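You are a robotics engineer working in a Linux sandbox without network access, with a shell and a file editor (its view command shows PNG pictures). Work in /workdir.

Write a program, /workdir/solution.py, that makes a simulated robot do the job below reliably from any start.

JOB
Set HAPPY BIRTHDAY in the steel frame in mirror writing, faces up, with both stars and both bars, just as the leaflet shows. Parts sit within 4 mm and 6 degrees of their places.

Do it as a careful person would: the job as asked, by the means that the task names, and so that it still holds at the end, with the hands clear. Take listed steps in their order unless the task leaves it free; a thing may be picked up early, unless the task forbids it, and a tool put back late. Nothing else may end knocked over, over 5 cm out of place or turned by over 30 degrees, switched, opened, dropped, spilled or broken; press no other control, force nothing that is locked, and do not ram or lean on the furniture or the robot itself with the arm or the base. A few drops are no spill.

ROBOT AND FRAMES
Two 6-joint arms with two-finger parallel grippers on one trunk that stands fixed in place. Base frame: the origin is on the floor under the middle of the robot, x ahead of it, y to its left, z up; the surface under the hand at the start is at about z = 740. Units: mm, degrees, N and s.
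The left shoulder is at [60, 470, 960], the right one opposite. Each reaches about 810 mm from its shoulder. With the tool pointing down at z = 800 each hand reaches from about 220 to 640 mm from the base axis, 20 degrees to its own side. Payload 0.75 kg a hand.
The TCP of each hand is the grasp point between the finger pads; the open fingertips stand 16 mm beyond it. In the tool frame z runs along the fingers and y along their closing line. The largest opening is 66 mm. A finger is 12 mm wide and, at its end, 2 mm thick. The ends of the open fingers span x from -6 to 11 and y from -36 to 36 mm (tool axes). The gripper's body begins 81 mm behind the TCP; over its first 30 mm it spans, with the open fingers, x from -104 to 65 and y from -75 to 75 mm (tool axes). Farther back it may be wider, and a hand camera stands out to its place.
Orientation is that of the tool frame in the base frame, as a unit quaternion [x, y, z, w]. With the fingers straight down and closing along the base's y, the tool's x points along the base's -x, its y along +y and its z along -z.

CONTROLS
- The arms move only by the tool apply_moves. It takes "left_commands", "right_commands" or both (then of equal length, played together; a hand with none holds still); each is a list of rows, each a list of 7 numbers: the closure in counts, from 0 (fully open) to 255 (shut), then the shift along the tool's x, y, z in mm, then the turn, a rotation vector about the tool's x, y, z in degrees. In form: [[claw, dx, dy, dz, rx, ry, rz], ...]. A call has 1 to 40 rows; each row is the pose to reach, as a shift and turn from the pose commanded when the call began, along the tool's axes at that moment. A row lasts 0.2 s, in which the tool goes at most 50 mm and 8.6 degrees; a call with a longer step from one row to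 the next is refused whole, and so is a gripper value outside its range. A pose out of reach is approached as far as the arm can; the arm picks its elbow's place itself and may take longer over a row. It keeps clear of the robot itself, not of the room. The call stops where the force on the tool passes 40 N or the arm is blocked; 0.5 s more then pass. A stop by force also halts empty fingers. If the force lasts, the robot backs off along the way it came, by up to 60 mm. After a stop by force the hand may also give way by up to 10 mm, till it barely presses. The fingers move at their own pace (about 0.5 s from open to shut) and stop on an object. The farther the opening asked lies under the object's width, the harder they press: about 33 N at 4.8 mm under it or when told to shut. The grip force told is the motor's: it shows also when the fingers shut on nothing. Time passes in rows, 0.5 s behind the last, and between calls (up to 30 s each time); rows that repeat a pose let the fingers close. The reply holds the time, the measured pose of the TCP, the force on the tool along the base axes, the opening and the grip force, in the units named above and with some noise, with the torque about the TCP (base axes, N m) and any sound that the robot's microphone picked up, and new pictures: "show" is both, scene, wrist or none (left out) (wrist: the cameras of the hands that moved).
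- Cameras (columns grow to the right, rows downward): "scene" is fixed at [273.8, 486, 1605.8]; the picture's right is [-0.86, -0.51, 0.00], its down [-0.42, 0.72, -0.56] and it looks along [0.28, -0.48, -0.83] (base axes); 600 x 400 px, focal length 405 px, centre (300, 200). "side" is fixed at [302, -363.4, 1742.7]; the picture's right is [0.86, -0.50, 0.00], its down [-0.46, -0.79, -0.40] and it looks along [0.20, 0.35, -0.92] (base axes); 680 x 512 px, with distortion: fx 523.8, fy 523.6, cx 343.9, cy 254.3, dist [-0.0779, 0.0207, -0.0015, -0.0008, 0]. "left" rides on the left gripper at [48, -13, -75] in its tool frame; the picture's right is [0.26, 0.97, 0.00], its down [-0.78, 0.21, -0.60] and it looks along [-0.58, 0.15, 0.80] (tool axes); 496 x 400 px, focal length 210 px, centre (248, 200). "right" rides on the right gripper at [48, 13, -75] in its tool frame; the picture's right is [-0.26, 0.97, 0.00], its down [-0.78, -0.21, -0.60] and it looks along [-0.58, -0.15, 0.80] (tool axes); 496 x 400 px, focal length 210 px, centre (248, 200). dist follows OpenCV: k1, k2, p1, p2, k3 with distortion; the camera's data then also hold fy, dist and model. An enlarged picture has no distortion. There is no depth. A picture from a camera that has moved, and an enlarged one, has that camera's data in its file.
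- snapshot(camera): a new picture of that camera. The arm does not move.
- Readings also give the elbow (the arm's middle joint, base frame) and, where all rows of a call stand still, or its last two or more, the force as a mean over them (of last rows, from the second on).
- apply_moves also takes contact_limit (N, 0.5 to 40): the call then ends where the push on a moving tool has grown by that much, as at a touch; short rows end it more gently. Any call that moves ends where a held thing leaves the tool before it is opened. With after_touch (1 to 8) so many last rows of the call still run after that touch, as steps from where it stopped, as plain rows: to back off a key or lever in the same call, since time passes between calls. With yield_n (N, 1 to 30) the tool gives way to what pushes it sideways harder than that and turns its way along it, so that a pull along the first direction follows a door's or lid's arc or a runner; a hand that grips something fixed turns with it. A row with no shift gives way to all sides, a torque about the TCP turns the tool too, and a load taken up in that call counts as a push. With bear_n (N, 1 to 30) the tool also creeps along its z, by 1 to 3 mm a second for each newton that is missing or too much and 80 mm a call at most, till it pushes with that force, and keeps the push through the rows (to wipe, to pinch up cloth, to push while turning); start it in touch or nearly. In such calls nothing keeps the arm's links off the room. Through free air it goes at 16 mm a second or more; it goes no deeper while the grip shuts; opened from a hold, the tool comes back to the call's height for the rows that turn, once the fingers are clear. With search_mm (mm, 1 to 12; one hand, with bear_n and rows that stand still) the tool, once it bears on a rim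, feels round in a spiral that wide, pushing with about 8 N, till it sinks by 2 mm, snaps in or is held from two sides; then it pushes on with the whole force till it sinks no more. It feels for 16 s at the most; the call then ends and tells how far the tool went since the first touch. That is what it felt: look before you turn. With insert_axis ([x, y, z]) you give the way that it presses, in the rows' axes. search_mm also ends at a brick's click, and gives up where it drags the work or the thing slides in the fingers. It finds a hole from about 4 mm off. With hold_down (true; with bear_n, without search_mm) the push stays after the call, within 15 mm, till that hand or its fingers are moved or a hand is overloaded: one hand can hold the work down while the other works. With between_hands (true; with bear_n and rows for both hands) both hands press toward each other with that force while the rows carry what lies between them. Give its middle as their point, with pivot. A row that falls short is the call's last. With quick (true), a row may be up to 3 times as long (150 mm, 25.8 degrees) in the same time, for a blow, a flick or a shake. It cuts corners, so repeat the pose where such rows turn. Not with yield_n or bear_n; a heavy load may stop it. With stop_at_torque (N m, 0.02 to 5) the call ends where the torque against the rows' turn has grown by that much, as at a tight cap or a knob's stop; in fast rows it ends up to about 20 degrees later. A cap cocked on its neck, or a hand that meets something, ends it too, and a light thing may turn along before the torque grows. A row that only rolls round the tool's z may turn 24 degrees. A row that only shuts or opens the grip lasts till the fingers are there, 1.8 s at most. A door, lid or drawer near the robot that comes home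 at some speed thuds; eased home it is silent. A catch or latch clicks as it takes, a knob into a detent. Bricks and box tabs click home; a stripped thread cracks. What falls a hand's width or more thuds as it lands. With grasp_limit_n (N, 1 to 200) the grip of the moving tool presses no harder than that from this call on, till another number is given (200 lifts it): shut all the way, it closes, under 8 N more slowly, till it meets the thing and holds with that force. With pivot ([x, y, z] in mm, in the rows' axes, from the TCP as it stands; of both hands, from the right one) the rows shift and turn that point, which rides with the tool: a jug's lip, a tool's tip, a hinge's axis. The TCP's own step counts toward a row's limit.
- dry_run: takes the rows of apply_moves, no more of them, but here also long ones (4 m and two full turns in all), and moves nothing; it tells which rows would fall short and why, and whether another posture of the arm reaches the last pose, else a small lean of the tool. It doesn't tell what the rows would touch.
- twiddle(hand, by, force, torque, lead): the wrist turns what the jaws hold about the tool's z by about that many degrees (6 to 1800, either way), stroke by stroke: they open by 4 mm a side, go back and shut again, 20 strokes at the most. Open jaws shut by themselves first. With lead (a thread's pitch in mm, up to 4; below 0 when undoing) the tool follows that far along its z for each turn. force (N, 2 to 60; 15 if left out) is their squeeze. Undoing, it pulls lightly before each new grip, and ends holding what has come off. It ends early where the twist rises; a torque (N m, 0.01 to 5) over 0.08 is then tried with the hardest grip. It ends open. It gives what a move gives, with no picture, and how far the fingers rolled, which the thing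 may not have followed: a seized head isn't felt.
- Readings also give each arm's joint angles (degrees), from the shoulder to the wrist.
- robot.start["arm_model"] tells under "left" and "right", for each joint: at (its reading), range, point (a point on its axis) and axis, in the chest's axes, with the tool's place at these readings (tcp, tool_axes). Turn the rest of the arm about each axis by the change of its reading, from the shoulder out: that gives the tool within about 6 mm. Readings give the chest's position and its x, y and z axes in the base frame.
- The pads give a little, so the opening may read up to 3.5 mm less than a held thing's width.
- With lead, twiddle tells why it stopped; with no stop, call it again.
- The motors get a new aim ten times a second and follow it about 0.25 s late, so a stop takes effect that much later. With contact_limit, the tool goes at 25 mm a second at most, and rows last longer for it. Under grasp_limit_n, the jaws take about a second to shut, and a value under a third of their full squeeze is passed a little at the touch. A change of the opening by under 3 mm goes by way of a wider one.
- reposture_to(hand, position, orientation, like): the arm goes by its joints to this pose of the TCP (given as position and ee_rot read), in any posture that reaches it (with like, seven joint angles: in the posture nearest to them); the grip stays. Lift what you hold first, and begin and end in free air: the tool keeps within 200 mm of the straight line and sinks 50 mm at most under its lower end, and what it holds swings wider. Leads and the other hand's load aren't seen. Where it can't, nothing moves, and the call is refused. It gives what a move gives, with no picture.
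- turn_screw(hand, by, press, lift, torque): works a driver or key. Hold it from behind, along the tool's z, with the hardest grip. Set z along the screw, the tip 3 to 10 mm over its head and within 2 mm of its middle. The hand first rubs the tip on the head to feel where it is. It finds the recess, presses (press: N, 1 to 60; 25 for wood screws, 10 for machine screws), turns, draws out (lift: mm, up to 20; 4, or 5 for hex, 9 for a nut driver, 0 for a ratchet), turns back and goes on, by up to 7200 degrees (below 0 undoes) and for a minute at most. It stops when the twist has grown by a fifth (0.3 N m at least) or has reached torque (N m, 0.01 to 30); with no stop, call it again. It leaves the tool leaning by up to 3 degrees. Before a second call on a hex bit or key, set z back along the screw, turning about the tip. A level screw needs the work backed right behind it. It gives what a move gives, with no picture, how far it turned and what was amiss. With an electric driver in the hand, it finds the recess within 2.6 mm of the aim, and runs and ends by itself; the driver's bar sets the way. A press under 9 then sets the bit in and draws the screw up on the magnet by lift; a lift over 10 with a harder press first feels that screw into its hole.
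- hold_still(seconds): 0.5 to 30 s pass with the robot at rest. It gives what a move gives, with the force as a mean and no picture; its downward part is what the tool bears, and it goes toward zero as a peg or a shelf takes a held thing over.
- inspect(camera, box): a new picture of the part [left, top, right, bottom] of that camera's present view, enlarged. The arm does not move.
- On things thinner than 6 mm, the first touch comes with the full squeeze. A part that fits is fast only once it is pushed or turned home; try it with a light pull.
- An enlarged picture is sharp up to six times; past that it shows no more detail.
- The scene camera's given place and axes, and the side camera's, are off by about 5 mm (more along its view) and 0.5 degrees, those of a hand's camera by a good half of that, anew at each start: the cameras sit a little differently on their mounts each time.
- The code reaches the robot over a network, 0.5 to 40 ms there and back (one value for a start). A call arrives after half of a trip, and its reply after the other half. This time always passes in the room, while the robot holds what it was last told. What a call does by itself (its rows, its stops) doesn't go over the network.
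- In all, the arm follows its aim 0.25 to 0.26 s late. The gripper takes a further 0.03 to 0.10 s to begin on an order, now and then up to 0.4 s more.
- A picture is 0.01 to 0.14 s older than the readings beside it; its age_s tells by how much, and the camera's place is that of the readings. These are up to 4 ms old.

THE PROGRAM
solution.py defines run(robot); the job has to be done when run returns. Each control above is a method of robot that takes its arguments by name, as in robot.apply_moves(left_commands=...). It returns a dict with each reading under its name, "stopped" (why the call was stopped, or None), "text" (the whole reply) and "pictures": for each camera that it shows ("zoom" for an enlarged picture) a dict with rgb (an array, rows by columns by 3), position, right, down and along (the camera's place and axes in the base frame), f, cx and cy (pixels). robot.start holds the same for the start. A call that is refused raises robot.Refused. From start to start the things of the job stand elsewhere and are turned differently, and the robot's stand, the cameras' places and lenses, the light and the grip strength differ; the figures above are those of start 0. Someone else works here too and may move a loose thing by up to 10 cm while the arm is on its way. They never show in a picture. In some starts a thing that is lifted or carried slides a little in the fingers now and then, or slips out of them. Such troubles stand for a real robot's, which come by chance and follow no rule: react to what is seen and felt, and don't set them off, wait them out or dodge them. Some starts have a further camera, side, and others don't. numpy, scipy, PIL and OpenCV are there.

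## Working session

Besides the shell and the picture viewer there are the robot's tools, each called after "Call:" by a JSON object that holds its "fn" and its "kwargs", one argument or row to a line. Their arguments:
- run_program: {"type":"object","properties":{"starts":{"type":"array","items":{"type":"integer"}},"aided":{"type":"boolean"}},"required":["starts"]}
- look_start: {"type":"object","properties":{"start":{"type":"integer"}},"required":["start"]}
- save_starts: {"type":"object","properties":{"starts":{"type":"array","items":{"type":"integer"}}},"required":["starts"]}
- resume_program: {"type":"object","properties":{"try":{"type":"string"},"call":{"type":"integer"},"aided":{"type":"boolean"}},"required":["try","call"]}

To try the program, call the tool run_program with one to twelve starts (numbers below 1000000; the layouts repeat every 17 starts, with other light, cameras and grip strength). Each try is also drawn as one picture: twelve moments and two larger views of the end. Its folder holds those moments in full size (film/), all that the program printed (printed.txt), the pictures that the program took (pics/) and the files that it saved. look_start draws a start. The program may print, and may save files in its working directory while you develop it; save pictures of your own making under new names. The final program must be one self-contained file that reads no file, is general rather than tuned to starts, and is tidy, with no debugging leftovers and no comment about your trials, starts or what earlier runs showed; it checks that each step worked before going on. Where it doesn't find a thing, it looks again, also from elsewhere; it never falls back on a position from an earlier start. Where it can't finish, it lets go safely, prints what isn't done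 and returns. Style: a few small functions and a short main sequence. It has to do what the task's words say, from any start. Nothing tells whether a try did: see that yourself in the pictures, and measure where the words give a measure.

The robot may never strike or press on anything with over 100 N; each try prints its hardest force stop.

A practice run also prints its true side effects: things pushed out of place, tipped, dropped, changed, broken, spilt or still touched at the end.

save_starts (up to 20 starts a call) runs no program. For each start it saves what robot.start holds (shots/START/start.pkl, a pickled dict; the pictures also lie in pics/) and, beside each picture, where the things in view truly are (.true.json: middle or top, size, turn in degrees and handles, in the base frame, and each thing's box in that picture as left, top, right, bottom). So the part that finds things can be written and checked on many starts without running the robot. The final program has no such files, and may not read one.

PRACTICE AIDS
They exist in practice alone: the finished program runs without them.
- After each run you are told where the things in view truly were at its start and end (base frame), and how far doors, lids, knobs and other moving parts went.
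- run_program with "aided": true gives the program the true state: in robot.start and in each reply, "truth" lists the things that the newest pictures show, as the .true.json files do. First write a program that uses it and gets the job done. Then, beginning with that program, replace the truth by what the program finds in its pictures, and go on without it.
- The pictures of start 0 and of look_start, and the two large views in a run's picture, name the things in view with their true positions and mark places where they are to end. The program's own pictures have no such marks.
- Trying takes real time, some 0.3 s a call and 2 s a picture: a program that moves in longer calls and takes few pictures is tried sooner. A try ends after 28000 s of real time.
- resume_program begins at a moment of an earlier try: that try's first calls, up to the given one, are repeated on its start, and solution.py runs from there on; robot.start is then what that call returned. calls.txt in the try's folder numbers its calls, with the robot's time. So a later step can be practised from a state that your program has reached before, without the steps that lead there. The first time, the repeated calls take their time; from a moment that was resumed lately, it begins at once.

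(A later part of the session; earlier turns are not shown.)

```bash
cd /workdir; cat dev/p3.py dev/p4.py
```

```text
# ---------------------------------------------------------------- arms

SIDES = {"left": 1, "right": -1}
LOWEST, HIGHEST = np.array([-170, -100, -67, -170, 5, -174]), np.array([170, 69.5, 84, 170, 124, 174])
FRICTION = np.array([0.56, 1.15, 0.75, 0.2, 0.2, 0.3])  # how far a joint's aim turns back before it follows
WIDEST = 66.0
CLEAR = TABLE + 55  # what moves at this height passes over everything


def arm_pose(side, joints):
    return (shift(60, 470 * SIDES[side], 960) @ turn("ZY", *joints[:2]) @ shift(60, 0, 300) @ turn("y", joints[2])
            @ shift(300) @ turn("XYX", *joints[3:]) @ turn("y", 90) @ shift(z=200))


def arm_joints(side, tool):
    """The joint angles for a pose of the tool; out of reach, those of the stretched arm."""
    x, y, z = carry(tool, (0, 0, -200)) - (60, 470 * SIDES[side], 960)
    upper, span = np.hypot(60, 300), np.linalg.norm([x, y, z])
    rise = np.arctan2(z, np.hypot(x, y))
    near, far = np.arccos(np.clip([(span ** 2 + 3600) / (2 * upper * span), (span ** 2 - 3600) / (600 * span)], -1, 1))
    waist, shoulder, slope = np.degrees([np.arctan2(y, x), np.arctan2(300, 60) - rise - near, far - rise])
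    wrist = inverse(turn("ZY", waist, slope)) @ tool @ turn("y", -90)
    return np.r_[waist, shoulder, slope - shoulder, Rotation.from_matrix(wrist[:3, :3]).as_euler("XYX", degrees=True)]


def pointing(heading, pitch=0.0, roll=0.0):
    """Fingers down. At heading 0 they close along y, and the camera sits towards -x."""
    return turn("z", heading) @ turn("y", 180) @ turn("yx", pitch, roll)


def rows_between(side, start, end):
    """Poses of the tool from one set of joint angles to another, each within a row's step of the last."""
    step = difference(arm_pose(side, end), arm_pose(side, start))
    count = int(max(np.linalg.norm(step[:3]) / 45, np.linalg.norm(step[3:]) / 7.5, abs(end - start).max() / 10)) + 1
    return [arm_pose(side, joints) for joints in np.linspace(start, end, count + 1)[1:]]


class Hand:
    """One arm. Poses are true ones, of the point midway between the fingertips unless said otherwise."""

    def __init__(self, robot, side):
        self.robot, self.side, self.sign = robot, side, SIDES[side]
        self.note(robot.start)
        self.rest_at(self.reading)
        self.opening = WIDEST
        self.tips, self.tips_known = shift(4, 0, 16), False
        self.bias, self.biases = np.zeros(6), {}
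        self.load = None

    def note(self, reply):
        rotation = Rotation.from_quat(reply[self.side + "_ee_rot"]).as_matrix()
        self.reading, self.width = pose(reply[self.side + "_position"], rotation), reply[self.side + "_width"]
        self.joints, self.posture = arm_joints(self.side, self.reading), reply[self.side + "_joint angles"]
        self.picture = (reply.get("pictures") or {}).get(self.side)
        self.force = np.array(reply[self.side + "_wrist_force"])  # DEV
        self.clock = reply["clock"]  # DEV
        self.truth = reply.get("truth")  # DEV

    def rest_at(self, command):
        self.command, self.aim, self.adrift = command, self.joints, False
        self.way, self.sag = np.zeros(6), np.zeros(6)

    @property
    def place(self):
        return moved(self.reading, self.bias) @ self.tips

    def joints_for(self, place):
        return arm_joints(self.side, moved(place @ inverse(self.tips), -self.bias))

    def reaches(self, place, elbow=-45.0):
        """Whether a pose lies within the joints' ranges, with the elbow no straighter than given."""
        joints = self.joints_for(place)
        return bool(np.all(joints > LOWEST + 3) and np.all(joints < HIGHEST - 3) and joints[2] > elbow)

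    def fingers(self, pitch):
        """Fingers down and closing along y, with the wrist leaning towards the hand's own side."""
        return pointing(90 + 90 * self.sign, pitch)

    def within_reach(self, place, below=0.0):
        """The pose, leaning ahead round a point below it no more than the arm needs to come from above."""
        pivot = shift(*place[:3, 3] - (0, 0, below))
        for lean in range(0, 32, 2):
            leaning = pivot @ turn("y", -lean) @ inverse(pivot) @ place
            if all(self.reaches(shift(z=z) @ leaning, -40 - 0.6 * lean) for z in (0, 35)):
                return leaning
        raise OutOfReach(f"the {self.side} hand does not reach that far")

    def overlook(self, place):
        """A pose from which the camera looks down on a place."""
        return self.within_reach(upright(*place[:3, 3], -90) @ shift(self.sign * 10, -20, 135) @ self.fingers(20), 220)

    def send(self, commands, look=False, **options):
        """Play commanded poses of the tool. Tells whether they ran to their end."""
        claw = float(np.clip(255 * (1 - self.opening / WIDEST), 0, 255))
        for first in range(0, len(commands), 40):
            batch = commands[first:first + 40]
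            rows = [[claw, *map(float, untwist(inverse(self.command) @ command))] for command in batch]
            show = "wrist" if look and first + 40 >= len(commands) else "none"
            reply = self.robot.apply_moves(**{self.side + "_commands": rows}, show=show, **options)
            self.note(reply)
            self.command = batch[-1]
            trace(self, reply)  # DEV
            if reply["stopped"]:
                log("  STOPPED", reply["stopped"])  # DEV
                self.rest_at(self.reading)
            elif "out of reach" in reply["text"]:
                self.adrift = True
            if self.load and self.width < self.load.width - 5:
                self.load.lose()
            if reply["stopped"]:
                return False
        return True

    def follow(self, course, free=True, look=False):
        """Run through joint angles, each led by its friction. A free run also learns how they sag."""
        commands = []
        for joints in course:
            moving = abs(joints - self.aim) > 0.03
            way = np.where(moving, np.sign(joints - self.aim), self.way)
            lead = way * FRICTION / 2 - self.sag
            if not commands and np.any(way != self.way):
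                commands.append(self.aim + lead)
            self.aim, self.way = np.where(moving, joints, self.aim), way
            commands.append(self.aim + lead)
        commands = np.clip(commands + commands[-1:], LOWEST, HIGHEST)
        starts = [arm_joints(self.side, self.command), *commands]
        done = self.send([row for pair in zip(starts, commands) for row in rows_between(self.side, *pair)], look)
        if done and free:
            log("    ", self.side, "miss", difference(self.reading, arm_pose(self.side, self.aim)), "dq", self.joints - self.aim, "way", self.way, "t", self.clock)  # DEV
            record(self.side, self.joints, self.aim, commands[-1], self.way, len(course), self.clock)  # DEV
            self.aim, self.sag = self.joints, self.sag + 0.7 * (self.joints - commands[-1] + lead)
        return done

    def relax(self):
        """Stop pressing on whatever the hand touches."""
        self.aim, self.way = self.joints, np.zeros(6)
        self.follow([self.aim], free=False)

    def go(self, *places, pace=30.0, free=True, look=False):
        """Move along straight lines, pace to a row, and slow down towards the end of each."""
        start, course = moved(arm_pose(self.side, self.aim), self.bias) @ self.tips, [self.aim]
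        for end in places:
            step, roll = difference(end, start), course[-1][5]
            count = int(max(np.linalg.norm(step[:3]) / pace, np.linalg.norm(step[3:]) / 5.5) + 1.5)
            shares = np.r_[np.arange(1, count) / (count - 0.6), 1.0]
            line = np.array([self.joints_for(moved(start, step * share)) for share in shares])
            line[:, 5] = roll + shares * (line[-1, 5] - roll)
            start, course = end, [*course, *line]
        return self.follow(course[1:], free, look)

    def anchor(self):
        """Command the present pose outright, as the rows cannot once the robot has cut one short."""
        log("ANCHOR", self.adrift, self.sag)  # DEV
        here = self.reading
        self.note(self.robot.reposture_to(hand=self.side, position=here[:3, 3].tolist(), like=list(self.posture),
                                          orientation=Rotation.from_matrix(here[:3, :3]).as_quat().tolist()))
        self.rest_at(here)

    def travel(self, goal, look=False):
        """Rise clear of what stands on the table, then go to a pose and come down on it from above."""
        clear = CLEAR + (self.load.hang if self.load else 5)
        for _ in range(3):
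            if self.place[2, 3] < clear - 10:
                self.go(shift(z=clear - self.place[2, 3]) @ self.place, pace=15)
        stops = [shift(z=clear - goal[2, 3]) @ goal] if goal[2, 3] < clear - 4 else []
        if not self.go(*stops, goal, pace=35, look=look):
            raise Trouble(f"the {self.side} hand was stopped on its way")
        if self.adrift or abs(self.sag[:3]).max() > 3.5:
            self.anchor()
            self.go(goal, look=look)
        if np.linalg.norm(difference(goal, self.place)[:3]) > 15:
            self.go(goal, look=look)

    def park(self):
        self.travel(shift(400, 330 * self.sign, 880) @ pointing(90 * self.sign, 15))

    def settle(self, goal, sideways, height):
        """Work off what a move has left over, unless something is in the way. Returns what is left."""
        sag = self.sag
        for attempt in range(7):
            miss = difference(goal, self.place)
            if np.hypot(*miss[:2]) < sideways and abs(miss[2]) < height and np.linalg.norm(miss[3:]) < 1.2:
                break
            if attempt == 6 or attempt >= 2 and miss[2] < -4.5:
                self.sag = sag
                self.relax()
                break
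            self.go(goal)
        log("   settled", attempt, difference(goal, self.place))  # DEV
        return np.linalg.norm(difference(goal, self.place)[:3])

    def grip(self, opening, **options):
        self.opening = opening
        self.send([self.command] * 2, **options)

    def view(self, around=None, size=50.0):
        """The present picture of the hand's camera, or an enlarged one of size round a point."""
        if self.picture is None:
            self.picture = self.robot.snapshot(camera=self.side)["pictures"][self.side]
        correction, picture = moved(self.reading, self.bias) @ inverse(self.reading), self.picture
        if around is not None:
            picture = enlarged(self.robot, self.side, View(picture, correction), around, size)
        view = View(picture, correction)
        for side in (-1, 1):
            view.cover(carry(self.place, (FINGER + (0, self.width / 2 + 1, 0)) * (1, side, 1)))
        return view

    def find_tips(self):
        """The camera sits a little differently each time, so see where the open fingertips lie for it."""
        view = self.view()
        view.covered[:] = 0
        outline = placed(fingertip_outline(self.width + 0.7), self.place)
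        motion, share = fit(view, outline, self.place, (3, 3, 3, 0.3, 0.3, 0.3))
        if share > 0.7:
            self.tips, self.tips_known = self.tips @ inverse(self.place) @ motion @ self.place, True
        log("tips", self.side, untwist(self.tips), share)  # DEV


def enlarged(robot, camera, view, around, size):
    rows, columns = view.covered.shape
    width = np.clip(size * view.focal / carry(inverse(view.eye), around)[2], columns / 6, columns)
    half = np.array([width, width * rows / columns]) / 2
    middle = np.clip(view.pixels(around), half, (columns, rows) - half)
    box = [int(value) for value in (*(middle - half), *(middle + half))]
    return robot.inspect(camera=camera, box=box)["pictures"]["zoom"]


# ---------------------------------------------------------------- what lies on the table

NEAR, FAR, FINE = (2.5, 2.5, 1.2, 0.7, 0.7, 0.7), (8, 8, 5, 3, 3, 3), (1.2, 1.2, 0.8, 0.4, 0.4, 0.4)
FLAT, ANYHOW = (2.5, 2.5, 0, 0, 0, 3), (5, 5, 6, 4, 4, 3)


class Holder:
    """A type case or the frame. It is what a hand's pose is corrected against."""

    def __init__(self, name, outline, rim, around, yaws):
        self.name, self.outline, self.rim, self.around, self.yaws = name, outline, rim, around, yaws
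        self.place = None

    def gap(self, place):
        """How far a pose lies outside the rim."""
        return np.max(abs((inverse(self.place) @ place)[:2, 3]) - self.rim[:, :2].max(axis=0))


class Part:
    """A block or a bar, with its pose in the axes of the holder that it lies in or near."""

    def __init__(self, kind, holder, place, spread=FLAT):
        self.kind, self.holder, self.spread, self.slot = kind, holder, spread, None
        self.place = place

    @property
    def place(self):
        return self.holder.place @ self.local

    @place.setter
    def place(self, place):
        self.local = inverse(self.holder.place) @ place


def measure(view, kind, place, spread, solids=()):
    """The pose of a part that is expected near place, and the share of its outline that is seen there."""
    pivot = place @ shift(z=SIZES[kind][2])
    motion, share = fit(view, placed(part_outline(kind), place), pivot, spread, solids)
    log("  measure", kind, untwist(inverse(pivot) @ motion @ pivot), share, likeness(view, kind, motion @ place) if kind in WIDTHS else "")  # DEV
    if (0.5 < share < 0.75) or kind not in WIDTHS or spread[2] > 2: show(kind, view, placed(part_outline(kind), motion @ place), solids=solids)  # DEV
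    return motion @ place, share


def confirmed(view, kind, place, spread, solids=()):
    """The measured pose of a part, or None if what is seen near place is not that part."""
    place, share = measure(view, kind, place, spread, solids)
    if kind in WIDTHS:
        return place if share > 0.7 and likeness(view, kind, place) > 0.62 else None
    ends = fit(view, placed(ends_outline(kind), place), place, (1, 0, 0, 0, 0, 0), solids)[1]
    log("     ends", ends)  # DEV
    return place if share > 0.62 and ends > 0.3 else None


def blocks_in(view, kinds, around, half, yaws):
    """The kinds and poses of the blocks that a view shows near a pose, the clearest first."""
    seen = [(likeness(view, kind, place) + 0.3 * score, kind, place)
            for kind in kinds for place, score in search(view, glyph_outline(kind), around, half, yaws, 1.2, 3)
            if score > 0.45 and view.plan(place @ shift(z=BODY), 15, 1)[1].all()]
    return [(kind, place) for score, kind, place in sorted(seen, key=lambda item: -item[0]) if score > 1.02]


def bars_in(view, kinds, around, half, yaws, spread):
    for kind in kinds:
        outline = bar_outline(kind)
        for place, score in search(view, outline, around, half, yaws, 0.5, 2):
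            middle = carry(place, np.linspace((-70, 0, SIZES[kind][2]), (70, 0, SIZES[kind][2]), 30))
            colour = np.median(view.sample(view.pixels(middle)[None]) @ outline[0, 10:])
            log("  bar", kind, brief(place), score, colour)  # DEV
            place = confirmed(view, kind, place, spread) if score > 0.3 and colour > 0.3 else None
            if place is not None:
                yield kind, place
                break


class Bench:
    """The robot's two hands and what it knows of the things on the table."""

    def __init__(self, robot):
        self.robot, self.parts, self.lost, self.reviewed = robot, [], [], False
        self.hands = {side: Hand(robot, side) for side in SIDES}
        self.frame = Holder("frame", frame_outline(), frame_outline(), upright(450, 0, FRAME_FLOOR, -90), range(-88, 90, 4))
        self.cases = {side: Holder(side + " case", case_outline(), rim_outline(), upright(520, 270 * sign, CASE_FLOOR, -90),
                                   range(-45, 46, 3)) for side, sign in SIDES.items()}
        self.holders = self.frame, *self.cases.values()

    @property
    def set_parts(self):
        return [part for part in self.parts if part.slot]

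    def hand_for(self, place):
        return self.hands["left" if place[1, 3] > 0 else "right"]

    def holder_at(self, place):
        return min(self.holders, key=lambda holder: holder.gap(place))

    def solids(self, but=None):
        boxes = [solid(part.kind, part.place) for part in self.parts if part is not but]
        boxes += [solid(hand.load.kind, hand.load.place) for hand in self.hands.values() if hand.load]
        return boxes + walls(self.frame.place)

    def is_free(self, place, but=None):
        return all(np.linalg.norm(part.place[:2, 3] - place[:2, 3]) > 11 for part in self.parts if part is not but)

    def make_room(self, hand):
        for other in self.hands.values():
            if other is not hand and other.sign * other.place[1, 3] < 200:
                other.park()

    def overviews(self):
        """Views of the whole table, from ever other places."""
        fixed = [name for name in ("scene", "side") if name in self.robot.start["pictures"]]
        for x, y, z, heading in ((320, 430, 960, 25), (330, 200, 1020, 0), (400, 330, 1000, 60)):
            for hand in self.hands.values():
                if not hand.load:
                    hand.travel(shift(x, y * hand.sign, z) @ pointing(heading * hand.sign))
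            yield [View(self.robot.snapshot(camera=name)["pictures"][name]) for name in fixed]
            yield [hand.view() for hand in self.hands.values()]

    def locate(self, holder, views=None):
        """Find a holder roughly."""
        for views in itertools.chain([views] if views else [], self.overviews()):
            found = [search(view, holder.rim, holder.around, 250, holder.yaws, 0.3)[0] for view in views]
            place, score = max(found, key=lambda item: item[1])
            log("locate", holder.name, brief(place), score)  # DEV
            if score > 0.6:
                holder.place = place
                return
        raise Trouble(f"the {holder.name} was not found")

    def sight(self, hand, holder, spread, marks=()):
        """The error of the hand's reading by which it would see the holder in place, and how well that fits."""
        outline, before = np.vstack([placed(holder.outline, holder.place), *marks]), hand.bias
        for stage in (spread, FINE):
            motion, share = fit(hand.view(), outline, hand.place, stage, self.solids())
            hand.bias = difference(inverse(motion) @ moved(hand.reading, hand.bias), hand.reading)
        log("  align", hand.side, holder.name, hand.bias, share)  # DEV
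        if share < 0.9 or hand.load: show(holder.name[:4], hand.view(), outline, solids=self.solids())  # DEV
        bias, hand.bias = hand.bias, before
        return share, bias

    def align(self, hand, holder):
        """Correct the hand's pose by how it sees the holder. Tells whether the holder was there.

        A full hand hides much of the frame, so the letters that are set serve as marks too.
        """
        letters = [placed(glyph_outline(part.kind)[::3], part.place) for part in self.set_parts
                   if hand.load and part.holder is holder and part.kind in WIDTHS]
        share, bias = 0, None
        for spread, marks in [(NEAR, letters), (FAR, letters), (NEAR, [])][holder not in hand.biases:]:
            if share < 0.86:
                share, bias = max((share, bias), self.sight(hand, holder, spread, marks), key=lambda item: item[0])
        if share > 0.78:
            hand.bias = hand.biases[holder] = bias
        return share > 0.78

    def forget(self, holder):
        for hand in self.hands.values():
            hand.biases.pop(holder, None)

    def refind(self, hand, holder):
        """Take a holder's place from a view of all of it."""
        self.forget(holder)
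        for _ in range(3):
            expected, yaws, tries = holder.place, range(-45, 46, 3), []
            hand.travel(hand.overlook(expected), look=True)
            if not hand.tips_known:
                hand.find_tips()
            for holder.place, _ in (*search(hand.view(), holder.outline, expected, 130, yaws, 0.3, 2),
                                    *search(hand.view(), holder.rim, expected, 130, yaws, 0.15, 2), (expected, 0)):
                tries.append((*self.sight(hand, holder, FAR), holder.place))
                if tries[-1][0] > 0.93:
                    break
            share, bias, place = max(tries, key=lambda item: item[0])
            if share > 0.78:
                seen = inverse(moved(hand.reading, bias)) @ place
                hand.bias = hand.biases[holder] = np.where([1, 1, 0, 0, 0, 1], hand.bias, bias)
                seen = moved(hand.reading, hand.bias) @ seen
                holder.place = upright(*seen[:2, 3], expected[2, 3], yaw_of(seen))
                log("refound", holder.name, brief(holder.place))  # DEV
                return
            holder.place = expected
            self.locate(holder)
        raise Trouble(f"the {hand.side} hand does not see the {holder.name}")

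    def visit(self, hand, holder, aim):
        """Take the hand to the pose aim() by a holder and align it there, wherever the holder has got to."""
        self.make_room(hand)
        for attempt in range(3):
            if attempt or not any(holder in each.biases for each in self.hands.values()):
                self.refind(hand, holder)
            hand.bias = hand.biases.get(holder, hand.bias)
            hand.travel(aim(), look=True)
            if hand.load:
                hand.load.look()
            if self.align(hand, holder) or holder.gap(hand.place) > 25:
                return
        raise Trouble(f"the {hand.side} hand does not see the {holder.name}")

    def add(self, holder, found, spread=FLAT):
        for kind, place in found:
            if self.is_free(place):
                self.parts.append(Part(kind, holder, place, spread))
                log("  read", kind, brief(self.parts[-1].local))  # DEV

    def take_stock(self, hand):
        case = self.cases[hand.side]
        for y in (-60, 0, 70):
            self.visit(hand, case, lambda: hand.overlook(case.place @ shift(0, y)))
            middle = case.place @ shift(0, y)
            self.add(case, blocks_in(hand.view(middle[:3, 3], 270), WIDTHS, middle, 100, (-8, 0, 8)))
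        self.add(case, bars_in(hand.view(), ("brown", "blue"), case.place @ shift(0, 90), 40, range(-12, 13, 3), FLAT))

    def lose(self, part):
        log("MISSING", part.kind, brief(part.place))  # DEV
        self.parts.remove(part)
        self.lost.append((part.kind, part.place))

    def spot(self, kind, x, y, yaw):
        """Look down on a point. Returns the nearest holder and the pose of a part not yet known, if one is seen."""
        around = upright(max(x, 280), max(y, -450), TABLE, yaw)
        hand, holder = self.hand_for(around), self.holder_at(around)
        around[2, 3], hand.opening = holder.place[2, 3] if holder.gap(around) < 0 else TABLE, WIDEST
        with suppress(OutOfReach):
            self.visit(hand, holder, lambda: hand.overlook(around))
            view = hand.view(around[:3, 3], 270) if kind in WIDTHS else hand.view()
            show("seek", view)  # DEV
            for yaws in (range(-36, 37, 6), range(42, 320, 6)) if kind in WIDTHS else (range(-90, 90, 3),):
                for _, place in (blocks_in(view, [kind], around, 110, yaws) if kind in WIDTHS
                                 else bars_in(view, [kind], around, 110, yaws, ANYHOW)):
                    if self.is_free(place):
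                        return holder, place
        return holder, None

    def seek(self, kind, last):
        """Look for a part round where it was last, then all over the table."""
        ring = last[:2, 3] + [(0, 0), (70, 0), (0, 70), (0, -70), (-70, 0)]
        grid = itertools.product((290, 410, 530, 640), range(-450, 451, 130))
        for point in (*ring, *sorted(grid, key=lambda point: np.linalg.norm(point - last[:2, 3]))):
            holder, place = self.spot(kind, *point, yaw_of(last))
            if place is not None:
                holder, place = self.spot(kind, *place[:2, 3], yaw_of(place))
            if place is not None:
                return self.add(holder, [(kind, place)], ANYHOW)
        raise Trouble(f"the {kind} was not found")

    def recheck(self, view, part):
        """Take a part's pose anew from a view. Tells whether it is still at or near its place."""
        def guesses():
            yield part.place
            outline, half = (glyph_outline(part.kind), 20) if part.kind in WIDTHS else (bar_outline(part.kind), 35)
            for place, _ in search(view, outline, part.place, half, range(-24, 25, 3), 1.2, 2):
                yield place

        for guess in guesses():
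            place = confirmed(view, part.kind, guess, part.spread, self.solids(but=part))
            if place is not None and self.is_free(place, but=part):
                part.place = place
                return True
        return False

    def review(self, hand):
        """Look down on the frame and take the poses of the parts that are set, but not of a bar between two rows."""
        hand.opening = WIDEST
        unseen = [part for part in self.set_parts if part.kind != "brown" or part is self.set_parts[-1]]
        for x, y, z in ((0, 11, 105), (40, 5, 100), (-20, 25, 100), (0, -30, 120)):
            self.visit(hand, self.frame, lambda: hand.within_reach(
                self.frame.place @ shift(-hand.sign * x, y, z) @ hand.fingers(18), 150))
            view = hand.view(carry(self.frame.place, (0, 0, BODY)), 260) if unseen else None
            unseen = [part for part in unseen if not self.recheck(view, part)]
            if view: show("review", view, *[placed(part_outline(part.kind), part.place) for part in self.set_parts])  # DEV
            if not unseen:
                break
        log("REVIEW", " ".join(f"{p.kind}({p.local[0, 3] - p.slot.x:.1f} {p.local[1, 3] - p.slot.y:.1f} {yaw_of(p.local):.0f})" for p in self.set_parts), "unseen", [p.kind for p in unseen], "t", hand.clock)  # DEV
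        for part in unseen:
            self.lose(part)
        self.reviewed = True
```

```bash
cd /workdir; cat dev/p5.py; cat dev/build.sh dev/devlog.py; cat tmp/e.sh tmp/l.sh
```

```text
# ---------------------------------------------------------------- handling

Slot = namedtuple("Slot", "kind x y toward")
NEAREST_AIM = 236.0  # a hand that aims any nearer would meet the robot's body
FARTHEST_FRAME = 350.0


def line(kinds, y, toward):
    """The places of parts that are packed, one after the other, against the wall that lies toward."""
    ends = np.cumsum([SIZES[kind][0] for kind in kinds])
    return [Slot(kind, toward * (INNER_X - end + SIZES[kind][0] / 2), y, toward) for kind, end in zip(kinds, ends)]


def forme():
    """All places in the frame, in the order in which they are filled."""
    slots, edge_y = [], INNER_Y
    for kinds, toward in (("*YPPAH*", -1), (["brown"], 1), ("BIRTHDAY", 1), (["blue"], 1)):
        depth = SIZES[kinds[0]][1]
        slots += line(kinds, edge_y - depth / 2, toward)
        edge_y -= depth
    return slots


FORME = forme()


class Load:
    """A part in a hand. It is steered by its own pose in the axes of the holder that it is over."""

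    def __init__(self, bench, hand, part, held):
        self.bench, self.hand, self.kind, self.holder = bench, hand, part.kind, part.holder
        self.held, self.width, self.seen, self.last_seen = held, hand.width, False, part.place
        self.slots = []
        bench.parts.remove(part)
        hand.load = self

    @property
    def hang(self):
        """How far the part's underside lies below the fingertips."""
        return inverse(self.held)[2, 3]

    @property
    def place(self):
        return self.hand.place @ self.held

    @property
    def local(self):
        return inverse(self.holder.place) @ self.place

    def tips(self, local):
        return self.holder.place @ local @ inverse(self.held)

    def lose(self):
        self.hand.load = None
        log("LOST", self.kind, brief(self.place), "t", self.hand.clock)  # DEV
        self.bench.lost.append((self.kind, moved(self.place, difference(self.last_seen, self.place) / 2)))
        raise Trouble(f"the {self.kind} slipped out")

    def look(self):
        """See how the part sits in the fingers."""
        if self.kind in WIDTHS:
            view = self.hand.view(carry(self.place, (0, 0, BODY)), 95)
            spreads = (2, 1, 1.5, 0.4, 0.4, 0.7), (5, 1.5, 5, 1, 5, 1)
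        else:
            view, spreads = self.hand.view(), ((2, 1.5, 1.5, 1, 1.5, 1.5), (4, 4, 5, 5, 5, 3))
        place, share = measure(view, self.kind, self.place, spreads[0])
        if share < 0.8:
            place, share = max((place, share), measure(view, self.kind, self.place, spreads[1]), key=lambda item: item[1])
        self.seen = share > 0.7
        if self.seen:
            self.held, self.last_seen = inverse(self.hand.place) @ place, place

    def hover(self, holder, local, lookout=shift(z=45)):
        """Carry the part to just over a pose, by way of a place from which the camera sees the holder."""
        self.holder = holder
        self.bench.visit(self.hand, holder, lambda: self.tips(lookout @ local))
        self.tell("hover")  # DEV
        if holder is self.bench.frame and not self.seen:
            raise Trouble(f"the {self.kind} does not sit well in the fingers")
        self.hand.settle(self.tips(shift(z=31) @ local), 2.0, 4.0)

    def steer(self, local):
        self.hand.go(self.tips(local), pace=10)
        self.hand.settle(self.tips(local), 2.5, 2.0)
        self.tell("steered")  # DEV

    def slide(self, local):
        self.hand.go(self.tips(local), pace=4, free=False)
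        self.tell("slid")  # DEV

    def sink(self, local):
        """Slide to a pose, aiming lower while the part stays high. Tells whether it is down in the frame."""
        extra = 0.0
        for _ in range(3):
            self.slide(shift(z=-extra) @ local)
            miss = self.local[2, 3] - local[2, 3]
            if miss < 2.5 or extra >= 8:
                break
            extra = min(extra + miss, 8)
        return miss < 4.5

    def enter(self, course):
        """Slide along course(lead), aiming ever farther beyond what guides the part, until it gets down."""
        for lead in (4, 8, 12):
            *approach, end = course(lead)
            for local in approach:
                self.slide(local)
            if self.sink(end):
                return
        self.stuck()

    def stuck(self):
        self.hand.relax()
        raise Trouble(f"the {self.kind} does not go in")

    def release(self, slot=None):
        """Let go and draw the fingers up."""
        hand = self.hand
        hand.relax()
        self.tell("relaxed")  # DEV
        place = upright(*self.place[:2, 3], FRAME_FLOOR if slot else TABLE, yaw_of(self.place))
        part = Part(self.kind, self.holder, place, FLAT if slot else ANYHOW)
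        part.slot, hand.load = slot, None
        self.bench.parts.append(part)
        hand.grip(self.width + {"brown": 9, "blue": 24}.get(self.kind, 13))
        hand.go(shift(z=40) @ hand.place, pace=12)

    def tell(self, what):  # DEV
        log("  ", what, self.kind, brief(self.local), truly(self.hand, brief(self.local)), "F", self.hand.force, "w", self.hand.width)  # DEV


def grips(hand, slot, bite):
    """Poses of the fingertips in the axes of a part, best first. On a block they keep clear of its neighbour."""
    if slot.kind == "blue":
        return [shift(z=KNOB_TOP - 13) @ pointing(heading, pitch) for heading, pitch in ((90, -10), (-90, 10))]
    along = -hand.sign * 18 if slot.kind == "brown" else -slot.toward * 3
    return [shift(along, 0, SIZES[slot.kind][2] - bite) @ turn("z", half_turn) @ hand.fingers(pitch)
            for half_turn in (0, 180) for pitch in (15, 24, 32)]


def grasp_for(bench, hand, part, slot):
    """A grip that the arm can take both where the part lies and at its slot, and the pose for it here."""
    bite = 7.0 if part.kind == "brown" else 4.5 if bench.frame.gap(part.place) < 0 else 8.0
    for grip in grips(hand, slot, bite):
        if all(hand.reaches(bench.frame.place @ shift(slot.x, slot.y, z) @ grip) for z in (0, 40)):
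            with suppress(OutOfReach):
                return grip, hand.within_reach(part.place @ grip)
    raise OutOfReach(f"the {part.kind} lies out of reach")


def pick(bench, hand, part, slot):
    opening = SIZES[part.kind][1] + (10 if bench.frame.gap(part.place) < 0 else 17)
    hand.opening, hand.bias = opening, hand.biases.get(part.holder, hand.bias)
    for _ in range(2):
        expected = part.place
        bench.visit(hand, part.holder, lambda: shift(z=35) @ grasp_for(bench, hand, part, slot)[1])
        closely = part.kind in WIDTHS and part.spread is ANYHOW
        if not bench.recheck(hand.view(carry(part.place, (0, 0, BODY)), 90) if closely else hand.view(), part):
            bench.lose(part)
            raise Trouble(f"the {part.kind} is not where it was")
        if np.linalg.norm(difference(part.place, expected)) < 8:
            break
    grip, grasp = grasp_for(bench, hand, part, slot)
    log("grasp", part.kind, brief(grasp), hand.joints_for(grasp))  # DEV
    hand.go(grasp, pace=15)
    if hand.settle(grasp, 1.5, 1.2) > 3.5:
        raise Trouble(f"the fingers do not get down to the {part.kind}")
    tips, line = inverse(part.place) @ hand.place, grip[:3, 1]
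    squared = moved(tips, np.r_[-line * (line @ tips[:3, 3]), np.degrees(np.cross(tips[:3, 1], line))])
    hand.grip(0, grasp_limit_n=200)
    log("gripped", part.kind, hand.width, difference(squared, grip), "t", hand.clock)  # DEV
    if abs(hand.width + 1 - (2 * KNOB_RADIUS if part.kind == "blue" else SIZES[part.kind][1])) > 2.5:
        hand.grip(opening)
        raise Trouble(f"the fingers did not close on the {part.kind}")
    return Load(bench, hand, part, inverse(squared))


def set_aside(bench, load):
    """Stand a part on the table in front of a type case, clear of other things."""
    others = np.vstack([placed(holder.rim, holder.place) for holder in bench.holders]
                       + [placed(body_outline(part.kind), part.place) for part in bench.parts])
    spots = [upright(x, y * load.hand.sign, TABLE, -90) for x in (370, 310) for y in (210, 270, 330, 390)]
    spot = max(spots, key=lambda spot: min(cdist(placed(body_outline(load.kind), spot)[:, :2], others[:, :2]).min(), 35))
    case = bench.cases[load.hand.side]
    load.hover(case, inverse(case.place) @ spot, shift(z=55))
    load.steer(inverse(case.place) @ spot @ shift(z=1))
    load.release()


def room_for(bench, slot):
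    """The x and y at which a part would just touch its neighbours, as they stand now."""
    ends, edges = [INNER_X], [INNER_Y]
    for part in bench.set_parts:
        half = abs(part.local[:2, :2]) @ SIZES[part.kind][:2] / 2
        if part.slot.y == slot.y:
            ends.append(slot.toward * part.local[0, 3] - half[0])
        else:
            edges.append(part.local[1, 3] - half[1])
    width, depth, _ = SIZES[slot.kind]
    return slot.toward * (min(ends) - width / 2), min(edges) - depth / 2


def lay_block(bench, load, slot):
    """Lower a block well clear of its neighbours and slide it up to the last one; a bar closes the row later.

    Where there is no room for that, it slides over the wall, pushes the row together and then goes down.
    """
    x, y = room_for(bench, slot)[0] - 6 * slot.toward, slot.y - (7 if slot.y > 0 else 10)
    height = max(WALL_HEIGHT + 2.5 - load.hang, 1.0)
    load.hover(bench.frame, shift(x, y))
    if abs(x) + WIDTHS[slot.kind] / 2 > INNER_X - 4 and x * slot.toward < 0:
        load.steer(shift(x, y, WALL_HEIGHT + 2))
        load.enter(lambda lead: [shift(slot.x + lead * slot.toward, y, z) for z in (WALL_HEIGHT, height)])
        return
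    load.steer(shift(x, y, height + 0.5))
    if load.local[2, 3] > height + 5:
        load.stuck()
    for lead in (1, 4, 7):
        load.sink(shift(slot.x + lead * slot.toward, y, height))
        if (slot.x - load.local[0, 3]) * slot.toward < 2:
            break


def lay_bar(bench, load, slot):
    """Dip one end of a bar into the frame, slide it up to the wall and lower the other end.

    The brown bar keeps room for a finger behind it. The blue one is slid up to the row first.
    """
    x, y = slot.x - 6 * slot.toward, room_for(bench, slot)[1] - (17 if slot.kind == "brown" else 5)
    level, dip = shift(z=WALL_HEIGHT + 1.5), shift(z=10) @ turn("y", 5 * slot.toward)

    def course(lead):
        end, back = slot.x + (lead + 1) * slot.toward, y if slot.kind == "brown" else slot.y + 2 * lead + 2
        return [shift(x, back) @ level, shift(x, back) @ dip, shift(end, back) @ dip, shift(end, back)]

    load.hover(bench.frame, shift(x, y), shift(z=45) if slot.kind == "brown" else shift(0, 65, 55))
    load.steer(shift(x, y) @ level)
    load.enter(course)


def push_home(bench, hand, bar):
    """Push a bar, and the row behind it, against the far wall with the shut fingers."""
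    frame, fingers = bench.frame.place, hand.fingers(15)
    half = SIZES[bar.kind][1] / 2
    start = frame @ shift(0, max(bar.local[1, 3] - half - 12, (bar.local[1, 3] - half - INNER_Y) / 2), 6) @ fingers
    hand.opening = 1
    hand.travel(shift(z=30) @ start)
    hand.settle(shift(z=30) @ start, 2.5, 4)
    hand.go(start, pace=12)
    hand.go(frame @ shift(0, bar.slot.y - half + 4, 6) @ fingers, pace=4, free=False)
    log("pushed", brief(inverse(frame) @ hand.place))  # DEV
    hand.go(start, shift(z=30) @ start, pace=12)


def pinch_frame(bench, hand):
    """Shut the fingers on the frame's near wall."""
    def grasp():
        return hand.within_reach(bench.frame.place @ shift(0, -INNER_Y - WALL / 2, 3) @ hand.fingers(20))

    hand.opening = 42
    bench.visit(hand, bench.frame, lambda: shift(z=35) @ grasp())
    hand.go(grasp(), pace=15)
    if hand.settle(grasp(), 2, 1.5) > 4:
        raise Trouble("the fingers do not get down to the frame")
    hand.grip(0, grasp_limit_n=200)
    log("pinch", hand.width)  # DEV
    if abs(hand.width - WALL) > 4:
        hand.grip(42)
        raise Trouble("the fingers did not close on the frame")


def pull_frame(bench, hand, lane):
    """Draw the pinched frame some way towards the robot. Lifting its wall a little eases that."""
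    start, yaw, lift = hand.place[:3, 3], yaw_of(bench.frame.place), 6.0
    aim = here = start[:2]
    for _ in range(15):
        if aim[0] <= NEAREST_AIM or start[0] - here[0] > 160 or hand.width < 8:
            break
        ahead = np.array([max(here[0] - 90, NEAREST_AIM), lane]) - here
        lead = aim - here + ahead * 25 / np.linalg.norm(ahead)
        aim = np.maximum(here + lead * min(1, 80 / np.linalg.norm(lead)), (NEAREST_AIM, -np.inf))
        place = upright(*aim, start[2] + lift, -90 + (yaw + 90) * np.exp((here[0] - start[0]) / 80))
        if not hand.go(hand.within_reach(place @ hand.fingers(20)), pace=8, free=False):
            aim = hand.place[:2, 3]
        here, lift = hand.place[:2, 3], np.clip(lift + start[2] + 2 - hand.place[2, 3], 0, 12)
        log("drag", aim, brief(hand.place), lift, hand.width, hand.force)  # DEV
    for _ in range(2):
        hand.go(shift(z=start[2] - hand.place[2, 3]) @ hand.place, free=False)
    hand.grip(42)
    wall = upright(*hand.place[:2, 3], FRAME_FLOOR, yaw_of(hand.place @ inverse(hand.fingers(20))))
    bench.frame.place = wall @ shift(0, INNER_Y + WALL / 2)
    bench.forget(bench.frame)


def draw_frame(bench):
    """Draw the frame out from between the cases, towards where both arms reach all of it."""
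    hand = bench.hand_for(bench.frame.place)
    left, right = (placed(case.rim, case.place)[:, 1] for case in bench.cases.values())
    pinch_frame(bench, hand)
    pull_frame(bench, hand, np.clip(-15, right.max() + 115, left.min() - 115))
    bench.refind(hand, bench.frame)


# ---------------------------------------------------------------- the job

def survey(bench):
    views = [View(picture) for name, picture in bench.robot.start["pictures"].items() if name not in SIDES]
    for holder in bench.holders:
        bench.locate(holder, views)
    for hand in bench.hands.values():
        bench.take_stock(hand)


def sits_well(part, locked):
    """Whether a part is in its place or, as long as no bar locks its row, near enough to be pushed there."""
    miss = abs(np.array([part.local[0, 3] - part.slot.x, part.local[1, 3] - part.slot.y, yaw_of(part.local)]))
    return bool(np.all(miss < ((3.5, 3.5, 5) if locked else (12, 23, 15))))


def parts_in_place(bench):
    """The parts that fill the first slots as they should."""
    parts, good = {part.slot: part for part in bench.set_parts}, []
    for slot in FORME:
        locked = any(other.kind not in WIDTHS and other.y <= slot.y for other in parts)
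        if slot not in parts or not sits_well(parts[slot], locked):
            break
        good.append(parts[slot])
    return good


def fetch(bench, slot, part):
    """Pick a part up for a slot. It gets three tries there before it is set aside."""
    hand = bench.hand_for(part.place)
    if bench.frame not in hand.biases:
        bench.review(hand)
    bench.reviewed = bench.frame.gap(part.place) > 10
    pick(bench, hand, part, slot).slots = [slot] * 3


def lay(bench, load):
    slot, bench.reviewed = load.slots.pop(), False
    (lay_block if slot.kind in WIDTHS else lay_bar)(bench, load, slot)
    load.release(slot)
    if slot.kind == "blue":
        expect_locked(bench)


def expect_locked(bench):
    for part in bench.set_parts:
        part.local[1, 3] = part.slot.y


def set_next(bench, hand, good):
    """Set the next part, or first put right or take out what lies wrong in the frame."""
    slot = FORME[len(good)]
    wrong = [part for part in bench.parts if part not in good and bench.frame.gap(part.place) < 10]
    last = wrong[-1] if wrong else None
    if last and last.kind == "brown" and last.slot and abs(last.local[0, 3]) < 3.5:
        bench.reviewed = False
        push_home(bench, hand, last)
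        expect_locked(bench)
    elif last and (len(wrong) > 1 or last.kind != slot.kind):
        bench.reviewed = False
        own_slot = last.slot or next(each for each in FORME if each.kind == last.kind)
        pick(bench, bench.hand_for(last.place), last, own_slot)
    else:
        stock = wrong or [part for part in bench.parts if part.kind == slot.kind and not part.slot]
        if stock:
            fetch(bench, slot, stock[0])
        else:
            bench.lost.append((slot.kind, bench.frame.around))


def advance(bench):
    """Take the step that the state of things calls for. Tells whether the job is done."""
    loads = [hand.load for hand in bench.hands.values() if hand.load]
    nearest = min(bench.hands.values(), key=lambda hand: bench.frame.gap(hand.place))
    if loads:
        (lay if loads[0].slots else set_aside)(bench, loads[0])
    elif bench.frame.place[0, 3] > FARTHEST_FRAME:
        draw_frame(bench)
    elif not bench.reviewed:
        bench.review(nearest)
    elif bench.lost:
        bench.seek(*bench.lost[0])
        del bench.lost[0]
    elif len(parts_in_place(bench)) < len(FORME):
        set_next(bench, nearest, parts_in_place(bench))
    else:
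        return True
    return False


def work(bench):
    """Go on through troubles until the job is done or the same one keeps coming back."""
    troubles, surveyed = Counter(), False
    for _ in range(180):
        try:
            if not surveyed:
                survey(bench)
                surveyed = True
            if advance(bench):
                return
        except (Trouble, bench.robot.Refused) as trouble:
            log("TROUBLE", trouble)  # DEV
            troubles[str(trouble)] += 1
            if troubles[str(trouble)] > 6:
                raise Trouble(trouble) from trouble
    raise Trouble("the parts do not stay in their places")


def clear_hands(bench):
    for hand in bench.hands.values():
        with suppress(Trouble, bench.robot.Refused):
            if hand.load:
                set_aside(bench, hand.load)
        with suppress(Trouble, bench.robot.Refused):
            hand.opening = WIDEST
            hand.park()


def run(robot):
    bench = Bench(robot)
    try:
        work(bench)
    except Trouble as trouble:
        missing = [slot.kind for slot in FORME[len(parts_in_place(bench)):]]
        print(f"Not done: {trouble}. Not in place: {' '.join(missing)}")
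    clear_hands(bench)
    log("THE END")  # DEV
#!/bin/bash
# usage: build.sh dev [extra files] | build.sh final
cd /workdir/dev
mode=$1; shift
if [ "$mode" = final ]; then cat p1.py p2.py p3.py p4.py p5.py | grep -v '# DEV$' > ../solution.py
else cat p1.py devlog.py p2.py p3.py p4.py p5.py "$@" > ../solution.py; fi
python3 -m py_compile ../solution.py && wc -l ../solution.py
import time as _time, pickle as _pickle
np.set_printoptions(precision=2, suppress=True, linewidth=220)
_LOG = open("log.txt", "w")
_COUNT = [0]
def log(*a):
    print(*[round(float(x), 2) if isinstance(x, (float, np.floating)) else x for x in a], file=_LOG, flush=True)
def show(tag, view, *outlines, solids=()):
    im = np.clip(np.exp(view.log) - 25, 0, 255).astype(np.uint8)
    cv2.drawContours(im, cv2.findContours(view.covered, cv2.RETR_LIST, cv2.CHAIN_APPROX_NONE)[0], -1, (255, 0, 255), 1)
    for o, col in zip(outlines, itertools.cycle([(0, 255, 0), (0, 255, 255), (255, 255, 0)])):
        for u in silhouette(view, o, solids)[1]:
            cv2.circle(im, (int(u[0] * 16), int(u[1] * 16)), 10, col, -1, cv2.LINE_AA, 4)
    _COUNT[0] += 1
    name = f"v{_COUNT[0]:03d}_{tag.replace('*', 'star')}"
    cv2.putText(im, name, (4, 14), 0, 0.5, (255, 255, 255), 1, cv2.LINE_AA)
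    cv2.imwrite(name + ".jpg", np.ascontiguousarray(im[..., ::-1]), [1, 88])
    log("   [", name, "]")
def brief(place):
    return np.r_[place[:3, 3], Rotation.from_matrix(place[:3, :3]).as_euler("xyz", degrees=True)]


def record(*a):
    with open("moves.pkl", "ab") as f: _pickle.dump(a, f)
def truly(hand, near):
    things = hand.truth["things"] if isinstance(hand.truth, dict) else hand.truth
    fr = [t for t in things or [] if "frame" in t["name"]]
    if not fr: return ""
    F = upright(*fr[0]["centre"][:2], 750, fr[0]["yaw"])
    rest = [(carry(inverse(F), t["centre"]) - (0, 0, 11.5), t) for t in things if t is not fr[0]]
    if not rest: return ""
    p, t = min(rest, key=lambda x: np.linalg.norm(x[0] - near[:3]))
    return f"TRUE {t['name'][-3:]} {p} {t['yaw'] - fr[0]['yaw']} {t['tilt']}"


_CALLS = open("calls.log", "w")
def trace(hand, reply):
    extra = [l for l in reply["text"].split("\n") if not l.startswith(("left_", "right_", "chest", "clock", "right joints", "left joints"))]
    print(reply["clock"], hand.side, "cmd", hand.command[:3, 3], "off", difference(hand.reading, hand.command), "F", hand.force, "w", hand.width, *extra, file=_CALLS, flush=True)
    if extra: log("  TEXT", *extra)
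#!/bin/bash
# e.sh run start : near-row focused log
f=/workdir/runs/$1_start$2/log.txt
grep -v -e ' miss ' -e '\[ v[0-9]' -e ' read ' -e 'settled' -e ' align ' -e ' measure ' -e ' ends ' -e '^drag' -e '^grasp' $f | sed 's/  */ /g; s/\[ /[/g' | sed -E 's/^REVIEW .*brown/REVIEW ..brown/; s/^REVIEW (.*)\*\([^)]*\) B/REVIEW .. B/' | cut -c1-${W:-190}
#!/bin/bash
# l.sh run start [from-pattern] [n]
f=/workdir/runs/$1_start$2/log.txt
grep -v -e ' miss ' -e '\[ v[0-9]' -e ' read ' -e 'settled' -e ' align ' -e ' measure ' $f | sed 's/  */ /g; s/\[ /[/g' | cut -c1-${W:-190}
```

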